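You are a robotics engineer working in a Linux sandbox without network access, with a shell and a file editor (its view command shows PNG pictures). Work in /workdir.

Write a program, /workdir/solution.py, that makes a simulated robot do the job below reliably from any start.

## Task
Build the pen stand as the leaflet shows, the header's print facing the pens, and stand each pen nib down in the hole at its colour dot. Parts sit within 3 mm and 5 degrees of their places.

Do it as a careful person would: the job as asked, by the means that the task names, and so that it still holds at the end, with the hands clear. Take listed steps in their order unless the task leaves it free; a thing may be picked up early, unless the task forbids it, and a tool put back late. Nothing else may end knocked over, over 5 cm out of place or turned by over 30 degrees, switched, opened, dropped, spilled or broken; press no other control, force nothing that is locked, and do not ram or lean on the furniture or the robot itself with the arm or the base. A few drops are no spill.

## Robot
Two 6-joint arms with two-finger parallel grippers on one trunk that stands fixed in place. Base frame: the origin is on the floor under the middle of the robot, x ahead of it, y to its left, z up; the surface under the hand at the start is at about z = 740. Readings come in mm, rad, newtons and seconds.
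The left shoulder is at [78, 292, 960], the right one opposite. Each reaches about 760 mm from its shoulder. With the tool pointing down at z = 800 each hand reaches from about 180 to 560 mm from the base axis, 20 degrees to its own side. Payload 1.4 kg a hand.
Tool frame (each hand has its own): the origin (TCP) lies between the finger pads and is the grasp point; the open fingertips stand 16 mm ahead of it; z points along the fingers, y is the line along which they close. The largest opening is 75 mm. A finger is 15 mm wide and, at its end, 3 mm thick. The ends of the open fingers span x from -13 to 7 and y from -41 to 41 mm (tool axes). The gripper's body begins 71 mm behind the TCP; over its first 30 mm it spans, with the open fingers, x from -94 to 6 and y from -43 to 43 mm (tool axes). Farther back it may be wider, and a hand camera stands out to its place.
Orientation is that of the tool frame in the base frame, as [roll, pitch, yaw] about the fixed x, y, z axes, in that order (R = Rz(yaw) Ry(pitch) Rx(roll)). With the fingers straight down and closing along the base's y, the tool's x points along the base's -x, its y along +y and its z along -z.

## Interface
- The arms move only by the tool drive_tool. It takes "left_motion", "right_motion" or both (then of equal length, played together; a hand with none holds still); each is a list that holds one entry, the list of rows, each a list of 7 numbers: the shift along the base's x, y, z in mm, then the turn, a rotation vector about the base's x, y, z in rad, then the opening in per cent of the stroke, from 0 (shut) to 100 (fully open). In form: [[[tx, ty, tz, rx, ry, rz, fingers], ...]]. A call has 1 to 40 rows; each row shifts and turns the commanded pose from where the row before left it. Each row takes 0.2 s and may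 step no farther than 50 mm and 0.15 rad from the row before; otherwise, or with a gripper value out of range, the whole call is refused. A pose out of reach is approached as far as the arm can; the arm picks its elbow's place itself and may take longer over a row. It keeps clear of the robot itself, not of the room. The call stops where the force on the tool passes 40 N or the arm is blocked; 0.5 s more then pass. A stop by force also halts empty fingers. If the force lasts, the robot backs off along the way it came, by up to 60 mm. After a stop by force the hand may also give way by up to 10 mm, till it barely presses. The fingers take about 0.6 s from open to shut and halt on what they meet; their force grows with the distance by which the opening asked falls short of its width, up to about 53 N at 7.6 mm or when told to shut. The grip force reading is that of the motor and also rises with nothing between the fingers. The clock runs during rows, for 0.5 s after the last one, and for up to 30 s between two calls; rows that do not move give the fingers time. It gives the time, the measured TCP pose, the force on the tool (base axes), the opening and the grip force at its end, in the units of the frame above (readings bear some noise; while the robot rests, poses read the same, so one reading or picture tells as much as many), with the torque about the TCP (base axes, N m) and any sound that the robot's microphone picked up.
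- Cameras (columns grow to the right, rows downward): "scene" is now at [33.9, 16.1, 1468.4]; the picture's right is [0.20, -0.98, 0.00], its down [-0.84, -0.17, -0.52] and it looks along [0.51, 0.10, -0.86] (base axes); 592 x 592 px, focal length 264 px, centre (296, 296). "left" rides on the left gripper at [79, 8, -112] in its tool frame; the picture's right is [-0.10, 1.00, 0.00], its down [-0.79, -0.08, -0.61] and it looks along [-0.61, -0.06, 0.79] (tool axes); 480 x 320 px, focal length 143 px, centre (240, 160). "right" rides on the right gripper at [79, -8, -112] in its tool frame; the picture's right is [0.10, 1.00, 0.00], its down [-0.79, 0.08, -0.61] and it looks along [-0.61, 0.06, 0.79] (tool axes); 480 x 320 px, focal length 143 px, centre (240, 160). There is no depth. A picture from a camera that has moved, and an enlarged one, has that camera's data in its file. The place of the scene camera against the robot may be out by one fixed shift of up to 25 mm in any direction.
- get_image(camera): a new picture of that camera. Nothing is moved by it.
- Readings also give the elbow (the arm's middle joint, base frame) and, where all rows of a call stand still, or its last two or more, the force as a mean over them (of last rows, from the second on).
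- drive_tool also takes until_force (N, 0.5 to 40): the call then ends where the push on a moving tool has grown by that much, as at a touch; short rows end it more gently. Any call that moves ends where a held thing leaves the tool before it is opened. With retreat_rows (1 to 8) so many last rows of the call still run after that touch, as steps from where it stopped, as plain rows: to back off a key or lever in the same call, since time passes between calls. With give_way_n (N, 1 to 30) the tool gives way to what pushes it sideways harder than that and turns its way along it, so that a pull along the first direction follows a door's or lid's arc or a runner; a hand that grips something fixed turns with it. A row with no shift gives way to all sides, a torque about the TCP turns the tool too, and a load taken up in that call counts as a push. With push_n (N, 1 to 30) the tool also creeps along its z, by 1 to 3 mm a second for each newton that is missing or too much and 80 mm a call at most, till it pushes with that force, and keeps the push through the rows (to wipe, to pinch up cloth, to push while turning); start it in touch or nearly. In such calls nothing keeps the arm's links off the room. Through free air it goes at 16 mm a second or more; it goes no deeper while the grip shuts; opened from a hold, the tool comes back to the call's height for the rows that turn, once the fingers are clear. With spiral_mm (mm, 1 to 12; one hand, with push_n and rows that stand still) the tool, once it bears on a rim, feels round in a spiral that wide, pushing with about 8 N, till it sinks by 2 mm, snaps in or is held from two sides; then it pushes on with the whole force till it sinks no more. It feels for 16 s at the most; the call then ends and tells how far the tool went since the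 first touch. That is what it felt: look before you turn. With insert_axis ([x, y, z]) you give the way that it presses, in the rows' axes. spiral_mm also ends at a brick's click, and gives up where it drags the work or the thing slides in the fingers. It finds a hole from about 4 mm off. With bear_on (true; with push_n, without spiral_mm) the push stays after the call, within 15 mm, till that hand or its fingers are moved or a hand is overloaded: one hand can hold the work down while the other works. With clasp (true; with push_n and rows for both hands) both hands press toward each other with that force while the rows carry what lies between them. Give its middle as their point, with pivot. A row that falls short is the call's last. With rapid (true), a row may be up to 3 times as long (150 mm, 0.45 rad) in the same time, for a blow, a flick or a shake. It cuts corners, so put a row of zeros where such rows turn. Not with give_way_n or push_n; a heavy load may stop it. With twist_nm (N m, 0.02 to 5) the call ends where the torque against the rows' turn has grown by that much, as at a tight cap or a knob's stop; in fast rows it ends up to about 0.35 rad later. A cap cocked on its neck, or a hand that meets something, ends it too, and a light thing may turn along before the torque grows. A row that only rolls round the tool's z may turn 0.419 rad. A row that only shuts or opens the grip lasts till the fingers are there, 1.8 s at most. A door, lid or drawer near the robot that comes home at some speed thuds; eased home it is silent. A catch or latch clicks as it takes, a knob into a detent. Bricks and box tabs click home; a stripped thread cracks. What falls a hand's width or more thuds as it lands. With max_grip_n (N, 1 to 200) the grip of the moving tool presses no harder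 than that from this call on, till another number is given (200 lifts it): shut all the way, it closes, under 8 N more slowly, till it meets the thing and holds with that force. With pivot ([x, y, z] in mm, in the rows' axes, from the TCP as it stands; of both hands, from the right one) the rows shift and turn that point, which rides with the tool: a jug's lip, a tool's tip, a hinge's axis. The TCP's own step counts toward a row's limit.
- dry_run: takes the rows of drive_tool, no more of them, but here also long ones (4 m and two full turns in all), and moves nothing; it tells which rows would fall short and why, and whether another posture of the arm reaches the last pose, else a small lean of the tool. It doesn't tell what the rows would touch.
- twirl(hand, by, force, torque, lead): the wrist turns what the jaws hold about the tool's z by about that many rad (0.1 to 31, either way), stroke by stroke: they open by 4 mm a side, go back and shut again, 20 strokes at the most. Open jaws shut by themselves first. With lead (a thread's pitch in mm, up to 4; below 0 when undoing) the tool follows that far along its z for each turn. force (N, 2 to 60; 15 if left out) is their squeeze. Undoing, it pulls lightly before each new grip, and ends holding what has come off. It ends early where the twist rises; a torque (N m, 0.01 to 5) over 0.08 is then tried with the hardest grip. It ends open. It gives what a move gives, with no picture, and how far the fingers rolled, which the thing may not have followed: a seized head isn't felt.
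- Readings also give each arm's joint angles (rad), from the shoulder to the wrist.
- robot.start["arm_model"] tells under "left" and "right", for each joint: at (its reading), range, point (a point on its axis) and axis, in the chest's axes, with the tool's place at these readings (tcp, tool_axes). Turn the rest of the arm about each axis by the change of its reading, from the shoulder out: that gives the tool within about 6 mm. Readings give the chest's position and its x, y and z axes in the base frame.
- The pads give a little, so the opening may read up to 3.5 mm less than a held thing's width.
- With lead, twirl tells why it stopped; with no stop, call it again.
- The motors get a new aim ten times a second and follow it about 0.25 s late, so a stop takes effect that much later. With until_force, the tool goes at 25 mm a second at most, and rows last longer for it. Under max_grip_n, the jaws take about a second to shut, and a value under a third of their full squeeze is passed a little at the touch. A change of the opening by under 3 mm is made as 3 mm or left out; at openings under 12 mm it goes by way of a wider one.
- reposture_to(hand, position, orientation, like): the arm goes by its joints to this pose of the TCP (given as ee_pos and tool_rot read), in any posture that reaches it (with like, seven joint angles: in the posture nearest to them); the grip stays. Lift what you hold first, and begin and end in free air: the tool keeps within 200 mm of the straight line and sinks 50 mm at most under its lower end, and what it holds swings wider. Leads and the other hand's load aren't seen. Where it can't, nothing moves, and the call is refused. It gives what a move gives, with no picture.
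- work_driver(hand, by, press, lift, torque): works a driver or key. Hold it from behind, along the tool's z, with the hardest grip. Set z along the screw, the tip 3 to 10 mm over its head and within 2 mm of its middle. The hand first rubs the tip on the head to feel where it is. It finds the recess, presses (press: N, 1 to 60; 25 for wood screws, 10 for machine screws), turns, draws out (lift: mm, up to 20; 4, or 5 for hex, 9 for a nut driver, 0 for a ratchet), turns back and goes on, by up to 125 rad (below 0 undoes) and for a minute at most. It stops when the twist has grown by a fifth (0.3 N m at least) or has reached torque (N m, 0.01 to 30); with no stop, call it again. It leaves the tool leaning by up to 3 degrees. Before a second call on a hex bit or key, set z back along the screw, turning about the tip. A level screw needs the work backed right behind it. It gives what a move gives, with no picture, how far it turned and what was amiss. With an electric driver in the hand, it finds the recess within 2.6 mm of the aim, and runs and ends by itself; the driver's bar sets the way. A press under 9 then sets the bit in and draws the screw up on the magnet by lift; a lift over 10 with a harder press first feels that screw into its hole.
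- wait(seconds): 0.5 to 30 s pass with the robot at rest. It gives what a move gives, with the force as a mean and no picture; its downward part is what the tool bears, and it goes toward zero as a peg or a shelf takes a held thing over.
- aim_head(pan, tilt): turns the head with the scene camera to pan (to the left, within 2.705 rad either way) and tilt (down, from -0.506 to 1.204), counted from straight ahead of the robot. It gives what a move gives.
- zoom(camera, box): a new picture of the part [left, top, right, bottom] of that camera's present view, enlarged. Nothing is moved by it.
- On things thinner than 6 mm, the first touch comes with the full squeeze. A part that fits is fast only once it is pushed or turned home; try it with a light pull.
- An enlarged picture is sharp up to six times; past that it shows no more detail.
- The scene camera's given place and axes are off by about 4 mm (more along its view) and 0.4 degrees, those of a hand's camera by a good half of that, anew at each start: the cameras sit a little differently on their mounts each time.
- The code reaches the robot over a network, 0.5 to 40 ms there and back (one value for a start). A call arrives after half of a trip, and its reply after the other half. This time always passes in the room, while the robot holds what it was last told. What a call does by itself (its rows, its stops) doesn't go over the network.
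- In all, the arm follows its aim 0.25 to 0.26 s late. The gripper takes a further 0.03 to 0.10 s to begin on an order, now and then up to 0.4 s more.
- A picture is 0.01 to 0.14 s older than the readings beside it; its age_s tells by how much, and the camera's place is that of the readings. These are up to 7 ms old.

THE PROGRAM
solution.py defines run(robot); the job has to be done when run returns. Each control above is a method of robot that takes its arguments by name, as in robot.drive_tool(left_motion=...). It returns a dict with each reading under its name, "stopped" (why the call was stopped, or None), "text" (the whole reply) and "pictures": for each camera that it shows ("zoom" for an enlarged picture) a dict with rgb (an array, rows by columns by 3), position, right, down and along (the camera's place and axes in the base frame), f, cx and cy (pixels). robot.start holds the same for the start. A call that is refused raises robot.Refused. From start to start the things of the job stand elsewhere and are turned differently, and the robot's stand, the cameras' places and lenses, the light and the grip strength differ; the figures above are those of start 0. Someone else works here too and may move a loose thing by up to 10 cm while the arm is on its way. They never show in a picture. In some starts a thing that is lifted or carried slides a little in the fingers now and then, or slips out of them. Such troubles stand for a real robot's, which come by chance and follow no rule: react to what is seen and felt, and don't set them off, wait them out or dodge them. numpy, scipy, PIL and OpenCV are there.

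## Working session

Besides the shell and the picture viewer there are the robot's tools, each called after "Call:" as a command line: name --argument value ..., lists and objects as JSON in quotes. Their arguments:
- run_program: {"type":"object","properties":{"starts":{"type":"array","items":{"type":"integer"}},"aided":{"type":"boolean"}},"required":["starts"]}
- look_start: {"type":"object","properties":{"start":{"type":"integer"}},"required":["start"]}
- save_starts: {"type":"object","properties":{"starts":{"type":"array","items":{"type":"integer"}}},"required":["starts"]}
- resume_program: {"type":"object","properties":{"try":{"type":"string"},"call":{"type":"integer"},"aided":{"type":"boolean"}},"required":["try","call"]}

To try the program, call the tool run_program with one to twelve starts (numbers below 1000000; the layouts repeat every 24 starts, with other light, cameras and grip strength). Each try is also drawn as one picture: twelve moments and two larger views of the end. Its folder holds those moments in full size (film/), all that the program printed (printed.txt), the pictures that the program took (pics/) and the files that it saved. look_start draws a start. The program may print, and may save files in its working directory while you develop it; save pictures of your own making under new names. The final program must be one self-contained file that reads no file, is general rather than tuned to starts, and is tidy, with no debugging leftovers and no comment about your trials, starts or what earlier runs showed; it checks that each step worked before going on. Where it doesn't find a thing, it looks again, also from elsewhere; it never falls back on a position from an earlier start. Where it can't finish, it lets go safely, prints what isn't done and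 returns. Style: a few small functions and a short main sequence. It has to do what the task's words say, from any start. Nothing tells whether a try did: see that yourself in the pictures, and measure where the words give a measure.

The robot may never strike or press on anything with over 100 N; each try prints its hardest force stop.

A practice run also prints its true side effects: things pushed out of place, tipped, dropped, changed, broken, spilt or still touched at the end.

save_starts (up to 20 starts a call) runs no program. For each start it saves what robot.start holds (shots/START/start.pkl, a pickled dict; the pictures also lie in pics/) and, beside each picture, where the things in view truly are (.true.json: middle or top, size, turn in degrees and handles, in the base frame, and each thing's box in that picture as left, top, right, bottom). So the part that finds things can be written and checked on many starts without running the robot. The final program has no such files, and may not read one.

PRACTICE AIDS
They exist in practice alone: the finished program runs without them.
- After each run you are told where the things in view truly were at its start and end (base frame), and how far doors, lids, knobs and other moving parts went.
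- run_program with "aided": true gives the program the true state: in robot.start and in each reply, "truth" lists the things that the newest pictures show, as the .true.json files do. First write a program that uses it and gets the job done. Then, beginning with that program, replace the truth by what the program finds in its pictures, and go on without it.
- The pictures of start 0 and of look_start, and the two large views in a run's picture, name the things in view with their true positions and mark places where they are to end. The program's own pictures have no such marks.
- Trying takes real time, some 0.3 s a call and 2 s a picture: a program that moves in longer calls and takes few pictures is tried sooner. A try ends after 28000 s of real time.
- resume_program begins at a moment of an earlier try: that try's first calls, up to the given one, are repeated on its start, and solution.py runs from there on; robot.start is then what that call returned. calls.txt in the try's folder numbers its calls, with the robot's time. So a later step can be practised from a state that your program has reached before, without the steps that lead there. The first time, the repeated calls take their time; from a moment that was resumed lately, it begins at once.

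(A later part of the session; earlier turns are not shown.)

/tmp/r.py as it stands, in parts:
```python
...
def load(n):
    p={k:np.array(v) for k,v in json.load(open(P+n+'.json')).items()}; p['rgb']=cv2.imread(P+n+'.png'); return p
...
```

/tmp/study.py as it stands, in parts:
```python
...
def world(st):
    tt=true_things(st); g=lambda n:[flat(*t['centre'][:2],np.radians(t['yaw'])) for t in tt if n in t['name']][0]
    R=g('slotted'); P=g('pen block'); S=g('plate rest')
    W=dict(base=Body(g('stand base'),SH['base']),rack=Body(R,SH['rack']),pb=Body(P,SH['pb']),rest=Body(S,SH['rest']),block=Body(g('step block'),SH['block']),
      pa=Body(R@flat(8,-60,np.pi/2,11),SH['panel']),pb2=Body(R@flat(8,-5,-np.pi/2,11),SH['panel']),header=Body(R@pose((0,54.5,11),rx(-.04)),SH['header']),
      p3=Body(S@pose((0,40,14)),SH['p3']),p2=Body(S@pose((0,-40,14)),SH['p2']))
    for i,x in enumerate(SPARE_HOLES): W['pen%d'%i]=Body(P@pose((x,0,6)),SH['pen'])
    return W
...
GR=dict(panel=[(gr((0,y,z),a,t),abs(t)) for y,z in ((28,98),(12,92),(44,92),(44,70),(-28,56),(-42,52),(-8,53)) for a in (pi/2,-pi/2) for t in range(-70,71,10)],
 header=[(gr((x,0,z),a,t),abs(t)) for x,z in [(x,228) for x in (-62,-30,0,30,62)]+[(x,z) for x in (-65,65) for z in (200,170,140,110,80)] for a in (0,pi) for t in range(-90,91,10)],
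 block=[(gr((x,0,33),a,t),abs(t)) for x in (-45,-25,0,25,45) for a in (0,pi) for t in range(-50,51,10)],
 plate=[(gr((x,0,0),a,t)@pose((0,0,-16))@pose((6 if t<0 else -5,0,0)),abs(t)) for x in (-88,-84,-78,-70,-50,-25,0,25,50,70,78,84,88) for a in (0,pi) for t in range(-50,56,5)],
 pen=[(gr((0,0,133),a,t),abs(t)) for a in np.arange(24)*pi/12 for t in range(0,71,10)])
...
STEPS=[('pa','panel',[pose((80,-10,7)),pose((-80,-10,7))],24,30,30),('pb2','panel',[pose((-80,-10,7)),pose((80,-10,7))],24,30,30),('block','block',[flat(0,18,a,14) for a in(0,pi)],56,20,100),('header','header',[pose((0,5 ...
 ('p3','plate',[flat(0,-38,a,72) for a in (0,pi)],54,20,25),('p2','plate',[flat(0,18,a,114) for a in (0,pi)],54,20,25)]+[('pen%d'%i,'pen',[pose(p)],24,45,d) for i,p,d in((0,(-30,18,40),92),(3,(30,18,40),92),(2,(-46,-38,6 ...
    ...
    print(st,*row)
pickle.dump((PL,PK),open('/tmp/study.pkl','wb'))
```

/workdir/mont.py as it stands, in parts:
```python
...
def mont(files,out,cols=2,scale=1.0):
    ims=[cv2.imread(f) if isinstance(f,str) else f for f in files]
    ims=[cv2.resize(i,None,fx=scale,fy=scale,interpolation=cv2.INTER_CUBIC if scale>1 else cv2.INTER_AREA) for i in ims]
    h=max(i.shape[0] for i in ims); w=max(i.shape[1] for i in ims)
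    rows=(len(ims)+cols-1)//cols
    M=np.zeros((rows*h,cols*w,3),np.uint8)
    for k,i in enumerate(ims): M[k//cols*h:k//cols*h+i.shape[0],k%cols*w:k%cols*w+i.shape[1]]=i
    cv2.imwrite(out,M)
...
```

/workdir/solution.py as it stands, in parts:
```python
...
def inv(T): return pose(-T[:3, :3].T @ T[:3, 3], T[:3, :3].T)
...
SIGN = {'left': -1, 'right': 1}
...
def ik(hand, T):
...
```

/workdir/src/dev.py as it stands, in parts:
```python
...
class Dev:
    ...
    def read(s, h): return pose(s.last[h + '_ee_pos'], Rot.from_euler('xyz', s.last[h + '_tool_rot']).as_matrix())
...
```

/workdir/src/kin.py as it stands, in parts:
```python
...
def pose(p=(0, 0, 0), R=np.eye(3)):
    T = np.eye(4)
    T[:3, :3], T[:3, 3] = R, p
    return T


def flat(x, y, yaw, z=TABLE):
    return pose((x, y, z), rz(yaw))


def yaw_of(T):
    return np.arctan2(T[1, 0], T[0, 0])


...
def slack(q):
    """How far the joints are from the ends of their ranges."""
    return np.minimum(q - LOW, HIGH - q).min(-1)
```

```bash
cd /workdir && cp /tmp/study.py src/study.py && cat > /tmp/s2.py <<'E'
src=open('/tmp/study.py').read()
exec(src[:src.index('PL={}')])
PL,PK=pickle.load(open('/tmp/study.pkl','rb'))
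xs=np.arange(300,521,20); ys=np.arange(-140,201,20); yaws=np.radians(np.arange(-180,180,15))
B=np.array([[[flat(x,y,a) for y in ys] for x in xs] for a in yaws])
SL={}
for n,fam,goals,w,lift,drop in STEPS:
    for h in SIGN:
        ok=PL[n,h]>2.5
        out=np.full((len(GR[fam]),)+B.shape[:3],-9.,np.float32)
        for gi,g in enumerate(goals[:len(ok)]):
            for k in np.flatnonzero(ok[gi]):
                if not any(PK[st,n,h][1][k]>2.5 for st in range(24)): continue
                T=B@(g@GR[fam][k][0]); U=pose((0,0,drop))@T
                out[k]=np.maximum(out[k],np.minimum(slack(ik(h,T)),slack(ik(h,U))))
        SL[n,h]=out
res=np.zeros((24,len(STEPS))+B.shape[:3],np.float32)
for st in range(24):
    for i,(n,fam,*_) in enumerate(STEPS):
        best=np.full(B.shape[:3],-9.)
        for h in SIGN:
            m,c=PK[st,n,h]; m=np.where(c>2.5,m,-9)
            best=np.maximum(best,np.minimum(SL[n,h],m[:,None,None,None]).max(0))
        res[st,i]=best
pickle.dump((xs,ys,yaws,res),open('/tmp/s2.pkl','wb'))
ok=res>0.08
noh=np.delete(ok,3,1).all(1)
for a in range(len(yaws)):
    print(round(np.degrees(yaws[a])),'all',ok.all(1)[:,a].sum(0).max(),'without header',noh[:,a].sum(0).max(),'each',ok[:,:,a].sum(0).max((1,2)))
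for a in (4,5,6,7,8):
    print(round(np.degrees(yaws[a])));print('   ',ys)
    for i,x in enumerate(xs): print(x,ok.all(1)[:,a,i].sum(0),noh[:,a,i].sum(0))
E
time python3 /tmp/s2.py
```

```text
-180 all 14 without header 21 each [24 24 24 19 24 24 24 22 24 24 24]
-165 all 16 without header 22 each [24 24 24 19 24 24 24 24 24 24 24]
-150 all 16 without header 23 each [23 24 24 19 24 24 24 24 24 24 24]
-135 all 18 without header 23 each [23 24 24 19 24 24 24 24 24 24 24]
-120 all 18 without header 23 each [23 24 24 19 24 24 24 24 24 24 24]
-105 all 18 without header 23 each [23 24 24 19 24 24 24 24 24 24 24]
-90 all 19 without header 24 each [24 24 24 19 24 24 24 24 24 24 24]
-75 all 19 without header 24 each [24 24 24 19 24 24 24 24 24 24 24]
-60 all 19 without header 24 each [24 24 24 19 24 24 24 24 24 24 24]
-45 all 18 without header 24 each [24 24 24 18 24 24 24 24 24 24 24]
-30 all 18 without header 24 each [24 24 24 18 24 24 24 24 24 24 24]
-15 all 18 without header 24 each [24 24 24 18 24 24 24 24 24 24 24]
0 all 18 without header 24 each [24 24 24 18 24 24 24 24 24 24 24]
15 all 17 without header 23 each [24 24 24 18 24 24 24 24 24 24 24]
30 all 17 without header 23 each [24 23 24 18 24 24 24 24 24 24 24]
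45 all 17 without header 23 each [24 23 24 18 24 24 24 24 24 24 24]
60 all 17 without header 23 each [24 23 24 18 24 24 24 24 24 24 24]
75 all 15 without header 21 each [24 23 24 18 24 24 24 23 24 24 24]
90 all 9 without header 13 each [24 24 24 18 24 24 18 23 24 24 21]
105 all 4 without header 4 each [24 24 24 18 24 24  4 22 22 24 19]
120 all 0 without header 0 each [24 24 24 18 24 24  3  1 22 23 20]
135 all 2 without header 2 each [24 24 24 18 24 24  8  2 24 23 23]
150 all 3 without header 3 each [24 24 24 18 24 24 16  3 24 23 24]
165 all 12 without header 21 each [24 24 24 18 24 24 24 22 24 23 24]
-120
    [-140 -120 -100  -80  -60  -40  -20    0   20   40   60   80  100  120  140  160  180  200]
300 [14 16 17 17 17 17 17 18 18 18  3  3  3  3  3  3  3  3] [22 22 23 23 23 23 23 23 23 23  3  3  3  3  3  3  3  3]
320 [14 14 17 17 17 17 17 18 18 18  3  3  3  3  3  3  3  3] [22 22 23 23 23 23 23 23 23 23  3  3  3  3  3  3  3  3]
340 [15 15 14 15 17 17 17 17 17  3  3  3  3  3  3  3  3  3] [23 23 22 23 23 23 23 23 23  3  3  3  3  3  3  3  3  3]
360 [13 13 13 15 15 15 17 17 17  2  3  3  3  3  3  3  3  3] [22 23 23 23 23 23 23 23 23  3  3  3  3  3  3  3  3  3]
380 [11 11 13 13 13 11 11  2  2  2  2  3  3  3  3  3  3  3] [22 22 23 23 23 23 23  3  3  3  3  3  3  3  3  3  3  3]
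400 [10  2  2  2  2  2  2  2  2  2  2  2  3  3  3  3  3  3] [21  2  2  3  3  3  3  3  3  3  3  3  3  3  3  3  3  3]
420 [10  1  2  2  2  2  2  2  2  2  2  2  2  3  3  3  3 15] [21  1  2  2  2  3  3  3  3  3  3  3  3  3  3  3  3 20]
440 [ 1  1  1  2  2  2  2  2  2  2  2  2  2  2  3  3 14 14] [ 1  1  1  2  2  2  3  3  3  3  3  3  3  3  3  3 20 20]
460 [ 1  1  1  1  1  2  2  2  2  2  2  2  2  2  2  3 14 12] [ 1  1  1  1  1  2  2  2  3  3  3  3  3  3  3  3 20 18]
480 [ 1  1  1  1  1  1  2  2  2  2  2  2  2  2  2  2 14 12] [ 1  1  1  1  1  1  2  2  2  2  3  3  3  3  3  3 20 18]
500 [ 1  1  1  1  1  1  1  1  2  2  2  2  2  2  2  2  2 11] [ 1  1  1  1  1  1  1  1  2  2  2  2  2  3  3  3  3 18]
520 [0 1 1 1 1 1 1 1 1 1 1 2 2 0 2 2 2 3] [0 1 1 1 1 1 1 1 1 1 1 2 2 0 2 2 2 6]
-105
    [-140 -120 -100  -80  -60  -40  -20    0   20   40   60   80  100  120  140  160  180  200]
300 [14 15 15 15 17 17 17 18 18 18 18 18 18  3  3  3  3  3] [22 23 23 23 23 23 23 23 23 23 23 23 23  3  3  3  3  3]
320 [13 15 15 17 17 17 17 18 18 18 18 18 18  3  3  3  3  3] [20 23 23 23 23 23 23 23 23 23 23 23 23  3  3  3  3  3]
340 [13 15 17 17 17 17 17 17 18 18 18 18 18  3  3  3  3  3] [20 23 23 23 23 23 23 23 23 23 23 23 23  3  3  3  3  3]
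360 [14 17 17 17 17 17 17 17 17 18 18 18 18  3  3  3  3  3] [22 23 23 23 23 23 23 23 23 23 23 23 23  3  3  3  3  3]
380 [14 15 15 17 17 17 17 17 17 17 17 18 18  3  3  3  3  3] [21 23 23 23 23 23 23 23 23 23 23 23 23  3  3  3  3  3]
400 [15 15 15 15 15 17 17 17 17 17 17 17 18  3  3  3  3  3] [21 22 23 23 23 23 23 23 23 23 23 23 23  3  3  3  3  3]
420 [15 15 15 15 15 15 15 17 17 17 17 17 17  2  2  3  3  3] [20 22 22 23 23 23 23 23 23 23 23 23 23  3  3  3  3  3]
440 [12 12 15 15 15 15 15 15 15 15 15 17  2  2  2  2  3  3] [18 20 22 22 23 23 23 23 23 23 23 23  3  3  3  3  3  3]
460 [11 11 12 13 13 13 13 13 13 13  2  2  2  2  2  2  2  2] [17 19 21 22 22 22 23 23 23 23  3  3  3  3  3  3  3  3]
480 [11 11 11 11 12 11 11  2  2  2  2  2  2  2  2  2  2  2] [17 17 20 21 22 22 22  2  3  3  3  3  3  3  3  3  3  3]
500 [10 10 11 11 11  1  2  2  2  2  2  2  2  2  2  2  2  2] [17 17 18 20 21  1  2  2  2  2  3  3  3  3  3  3  3  3]
520 [ 7 10 10 10 10  1  1  1  2  2  2  0  0  0  0  2  2  2] [14 17 17 18 20  1  1  1  2  2  2  0  0  0  0  3  3  3]
-90
    [-140 -120 -100  -80  -60  -40  -20    0   20   40   60   80  100  120  140  160  180  200]
300 [12 14 16 16 16 17 17 17 18 19 19 19 19 18 18 18  3  3] [23 24 24 24 24 24 24 24 24 24 24 24 24 23 23 23  3  3]
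320 [12 14 16 16 16 16 17 17 17 19 19 18 18 18 18 18 18  3] [22 24 24 24 24 24 24 24 24 24 24 23 23 23 23 23 23  3]
340 [12 14 16 16 16 16 16 17 17 17 18 18 18 18 18 18 18  3] [22 24 24 24 24 24 24 24 23 23 23 23 23 23 23 23 23  3]
360 [13 13 16 16 16 16 15 15 17 17 17 18 18 18 18 18 18  3] [23 23 24 24 24 24 23 23 23 23 23 23 23 23 23 23 23  3]
380 [12 13 16 16 15 15 15 15 17 17 17 18 18 18 18 18 18  3] [21 23 24 24 23 23 23 23 23 23 23 23 23 23 23 23 23  3]
400 [12 13 15 15 15 15 15 17 17 17 17 17 18 18 18 18 18 18] [21 23 23 23 23 23 23 23 23 23 23 23 23 23 23 23 23 23]
420 [12 13 15 15 15 15 15 17 17 17 17 17 17 17 18 18 18 18] [21 23 21 23 23 23 23 23 23 23 23 23 23 23 23 23 23 23]
440 [11 12 15 15 15 15 17 17 17 17 17 17 17 17 17 17 17 18] [17 17 20 22 23 23 23 23 23 23 23 23 23 23 23 23 23 23]
460 [ 9 11 15 15 15 15 17 17 17 17 17 17 17 17 17 17 17 17] [18 19 19 19 23 23 23 23 23 23 23 23 23 23 23 23 23 23]
480 [ 9 11 12 13 15 15 15 15 15 17 17 17 17 17 17 17 17  2] [17 18 18 19 20 23 23 23 23 23 23 23 23 23 23 23 23  3]
500 [ 7  9 11 12 15 15 15 15 15 15 15 15 15 15 15 14 10  2] [17 17 18 18 19 21 22 23 23 23 23 23 23 23 23 23 22  3]
520 [ 4  6  6 12 14 14 15 15 15 15 15 15 15 13 13  2  1  0] [14 17 17 17 18 18 21 22 22 23 23 23 23 23 23  3  2  1]
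-75
    [-140 -120 -100  -80  -60  -40  -20    0   20   40   60   80  100  120  140  160  180  200]
300 [ 7  7 12 14 16 16 17 18 18 18 19 19 19 19 19 19 19 19] [ 7  7 22 24 24 24 24 24 24 24 24 24 24 24 24 24 24 24]
320 [ 8  8 12 14 14 16 17 17 18 18 18 19 19 19 19 19 19 19] [ 9  9 20 24 24 24 24 24 24 24 24 24 24 24 24 24 24 24]
340 [ 8 10 11 14 14 14 17 17 17 18 18 18 19 19 19 19 18 18] [10 11 16 24 24 24 24 24 24 24 24 24 24 24 24 24 23 23]
360 [ 8  9 12 13 14 14 16 17 17 17 17 18 18 19 19 18 18 18] [11 14 17 23 24 24 24 24 24 24 24 24 24 24 24 23 23 23]
380 [ 9  9 11 12 14 14 14 16 17 17 17 17 18 19 18 18 18 18] [14 14 18 22 24 24 24 24 24 24 24 24 24 24 23 23 23 23]
400 [ 8  8  9 11 12 14 14 16 16 16 17 17 17 17 18 18 18 18] [17 17 17 22 23 24 24 24 24 24 24 24 24 23 23 23 23 23]
420 [ 6  8  8  9 10 13 14 14 16 16 16 15 17 17 17 18 18 18] [17 17 17 19 23 24 24 24 24 24 24 23 23 23 23 23 23 23]
440 [ 6  6  7  7 10 10 11 14 16 16 15 15 17 17 17 18 18 18] [17 17 19 20 23 23 24 24 24 24 23 23 23 23 23 23 23 23]
460 [ 7  7  7  7  7 10 11 11 11 10 15 15 17 17 17 17 17 16] [19 19 19 19 22 23 24 24 24 23 23 23 23 23 23 23 23 22]
480 [ 7  7  7  7  7  7  7  7  7  7 12 13 15 17 17 16 16 12] [19 19 19 19 21 23 23 23 23 23 23 23 23 23 23 22 22 15]
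500 [ 3  7  7  7  7  7  7  7  7  7 12 13 15 16 16 15 12 12] [19 19 19 19 19 23 23 23 23 23 23 23 23 23 22 22 15 15]
520 [ 0  0  0  0  7  7  7  7  7  7  7  9 13 12  9  9  9  9] [ 0  0  0  0 19 19 19 20 21 23 23 23 23 22 15 15 15 15]
-60
    [-140 -120 -100  -80  -60  -40  -20    0   20   40   60   80  100  120  140  160  180  200]
300 [ 7  9  9 10 15 16 16 17 17 18 19 19 19 19 19 19 19 19] [ 9 10 10 11 24 24 24 24 24 24 24 24 24 24 24 24 24 24]
320 [ 9 10 10 11 11 15 16 16 17 17 18 19 19 19 19 19 19 19] [11 11 11 14 14 24 24 24 24 24 24 24 24 24 24 24 24 24]
340 [10 10 11 11 11 15 15 15 16 17 17 17 18 19 19 19 19 19] [14 14 14 14 14 24 24 24 24 24 24 24 24 24 24 24 24 24]
360 [ 6 10 10 10 10 12 15 15 15 15 16 16 16 18 18 18 18 18] [17 17 17 17 17 23 24 24 24 24 24 24 24 24 24 24 24 24]
380 [ 6  6 10 10 10 10 12 15 15 15 15 15 16 16 16 18 18 18] [17 17 17 17 17 17 24 24 24 24 24 24 24 24 24 24 24 24]
400 [ 7  6  6 10 11 11 11 12 15 15 15 15 15 15 16 16 17 18] [19 17 17 17 19 19 23 24 24 24 24 24 24 24 24 24 24 24]
420 [ 7  7  7  7 11 11 11 12 12 12 15 15 15 15 15 15 16 16] [19 19 19 19 19 19 20 24 24 24 24 24 24 24 24 24 24 23]
440 [ 7  7  7  7  7  7 11 11 12 12 12 12 15 15 15 15 10 11] [19 19 19 19 19 19 19 23 24 24 24 24 24 24 24 24 15 15]
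460 [ 7  7  7  7  7  7  7 11 11 12 12 12 12 12 11  7 10 11] [19 19 19 19 19 19 19 22 23 24 24 24 24 24 23 15 15 15]
480 [ 7  7  7  7  7  7  7  7  7  7 12 12 12  7  7  7  7  7] [19 19 19 19 19 19 19 20 23 23 24 24 24 15 15 15 15 15]
500 [7 7 7 7 7 7 7 7 7 7 7 5 5 5 7 7 7 7] [19 19 19 19 19 19 19 19 22 23 23 15 15 15 15 15 15 15]
520 [7 0 7 7 7 7 7 7 5 5 5 5 5 5 5 5 5 7] [18  0 19 19 19 19 19 19 13 15 15 15 15 15 15 15 15 15]
real	0m6.198s
user	0m5.996s
sys	0m0.252s
```

```bash
cd /workdir && cat > /tmp/s3.py <<'E'
src=open('/tmp/study.py').read()
exec(src[:src.index('PL={}')])
PL,PK=pickle.load(open('/tmp/study.pkl','rb'))
G=np.array([g for g,_ in GR['header']]); ok=PL['header','left'][0]>2.5
print([ (tuple(g[[0,2],3]),round(np.degrees(np.arctan2(g[0,2],-g[2,2])))) for g in G[ok]][:0])
for st in range(24):
    W=world(st); b=W['base'].T; B=flat(np.clip(b[0,3],380,440),np.clip(b[1,3],20,100),np.radians(-88))
    T=B@pose((0,56,7))@G; pl=np.minimum(slack(ik('left',T)),slack(ik('left',pose((0,0,25))@T)))
    R=W['rack'].T; row=[]
    for d,a in ((0,0),(20,0),(40,0),(0,20),(0,-20),(20,20),(35,20),(35,-20),(70,0),(100,0)):
        best=-9
        for dirn in np.radians([180,200,220,160]):
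            H=flat(R[0,3]+d*np.cos(dirn),R[1,3]+d*np.sin(dirn),yaw_of(R)+np.radians(a))@W['header'].local if 0 else flat(R[0,3]+d*np.cos(dirn),R[1,3]+d*np.sin(dirn),yaw_of(R)+np.radians(a))@inv(R)@W['header'].T
            pk=np.minimum(slack(ik('left',H@G)),slack(ik('left',pose((0,0,25))@H@G)))
            s=np.where(ok,np.minimum(pk,pl),-9)
            if s.max()>best: best=s.max(); k=s.argmax()
        row.append('%5.2f'%best)
        if d==0 and a==0 or d==35 and a==20: row.append('(%d,%d,t%d,%s)'%(G[k][0,3],G[k][2,3],round(np.degrees(np.arctan2(G[k][0,2],-G[k][2,2]))),'up' if G[k][2,0]>0 else 'dn'))
    print(st,*row)
E
python3 /tmp/s3.py
```

```text
[]
0  0.10 (-65,140,t0,dn)  0.18  0.24  0.19  0.05  0.24  0.25 (-65,140,t0,dn)  0.20  0.25  0.26
1  0.11 (-65,140,t0,dn)  0.12  0.17  0.21  0.03  0.25  0.27 (-65,140,t30,dn)  0.11  0.19  0.21
2  0.13 (-65,140,t20,up)  0.16  0.16  0.27  0.11  0.30  0.33 (-65,140,t30,dn)  0.11  0.19  0.22
3  0.29 (-65,140,t30,up)  0.33  0.35  0.52  0.23  0.54  0.54 (-65,140,t40,dn)  0.24  0.40  0.44
4  0.22 (30,228,t70,dn)  0.32  0.35  0.68 -0.02  0.69  0.69 (-65,140,t50,dn)  0.11  0.47  0.51
5  0.71 (-65,140,t50,dn)  0.71  0.71  0.71  0.33  0.71  0.71 (-65,140,t50,dn)  0.51  0.71  0.71
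6  0.22 (-65,140,t0,dn)  0.23  0.27  0.29  0.22  0.29  0.30 (-65,140,t20,up)  0.22  0.29  0.29
7 -0.34 (-65,140,t10,up) -0.13  0.06  0.49 -0.53  0.56  0.57 (-65,140,t50,dn) -0.33  0.19  0.32
8 -0.36 (-65,170,t0,dn) -0.26 -0.01 -0.11 -0.34  0.06  0.13 (-65,140,t0,dn) -0.22  0.15  0.16
9 -0.01 (-65,140,t0,dn)  0.10  0.14  0.32 -0.30  0.33  0.39 (30,228,t60,dn)  0.04  0.20  0.24
10  0.15 (-65,140,t20,up)  0.16  0.16  0.26  0.12  0.30  0.33 (-65,140,t30,dn)  0.12  0.19  0.22
11  0.22 (-65,140,t10,up)  0.22  0.24  0.28  0.16  0.29  0.32 (-65,140,t30,up)  0.22  0.28  0.28
12  0.69 (-65,140,t50,dn)  0.70  0.71  0.69  0.40  0.64  0.64 (-65,170,t50,dn)  0.51  0.71  0.67
13  0.55 (30,228,t60,dn)  0.62  0.68  0.71  0.10  0.71  0.71 (-65,140,t50,dn)  0.21  0.68  0.69
14  0.13 (-65,140,t20,up)  0.16  0.17  0.30  0.07  0.34  0.37 (-65,140,t30,dn)  0.12  0.22  0.28
15  0.19 (-65,140,t0,dn)  0.24  0.24  0.24  0.14  0.24  0.27 (-65,140,t10,up)  0.24  0.25  0.30
16  0.42 (30,228,t60,dn)  0.51  0.52  0.69  0.14  0.70  0.71 (-65,140,t50,dn)  0.20  0.57  0.65
17  0.29 (-65,140,t30,dn)  0.34  0.38  0.54  0.15  0.59  0.63 (-65,140,t50,dn)  0.17  0.45  0.51
18 -0.41 (-65,140,t0,dn) -0.27 -0.02  0.34 -0.48  0.36  0.43 (30,228,t60,dn) -0.26  0.14  0.24
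19 -0.46 (-65,140,t0,dn) -0.31 -0.08  0.27 -0.53  0.33  0.33 (30,228,t70,dn) -0.36  0.08  0.16
20  0.34 (-65,140,t20,up)  0.34  0.37  0.51  0.27  0.51  0.52 (30,228,t60,dn)  0.29  0.39  0.39
21  0.14 (-65,140,t0,dn)  0.17  0.19  0.22  0.14  0.24  0.27 (-65,140,t30,up)  0.14  0.21  0.24
22  0.19 (-65,140,t0,dn)  0.23  0.25  0.32  0.10  0.36  0.39 (-65,140,t30,up)  0.23  0.29  0.33
23 -0.28 (-65,140,t0,dn) -0.02  0.10  0.33 -0.41  0.37  0.44 (30,228,t60,dn) -0.23  0.19  0.24
```

```bash
cd /workdir && cat mont.py && python3 - <<'E'
exec(open('mont.py').read().split("if __name__")[0])
mont(['runs/008_start0/pics/00%d_zoom.png'%i for i in (4,5,6,7,8,9)],'/tmp/m.png',3,0.9)
E
```

```text
import sys,cv2,numpy as np
def mont(files,out,cols=2,scale=1.0):
    ims=[cv2.imread(f) if isinstance(f,str) else f for f in files]
    ims=[cv2.resize(i,None,fx=scale,fy=scale,interpolation=cv2.INTER_CUBIC if scale>1 else cv2.INTER_AREA) for i in ims]
    h=max(i.shape[0] for i in ims); w=max(i.shape[1] for i in ims)
    rows=(len(ims)+cols-1)//cols
    M=np.zeros((rows*h,cols*w,3),np.uint8)
    for k,i in enumerate(ims): M[k//cols*h:k//cols*h+i.shape[0],k%cols*w:k%cols*w+i.shape[1]]=i
    cv2.imwrite(out,M)
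if __name__=='__main__':
    mont(sys.argv[4:],sys.argv[1],int(sys.argv[2]),float(sys.argv[3]))
```

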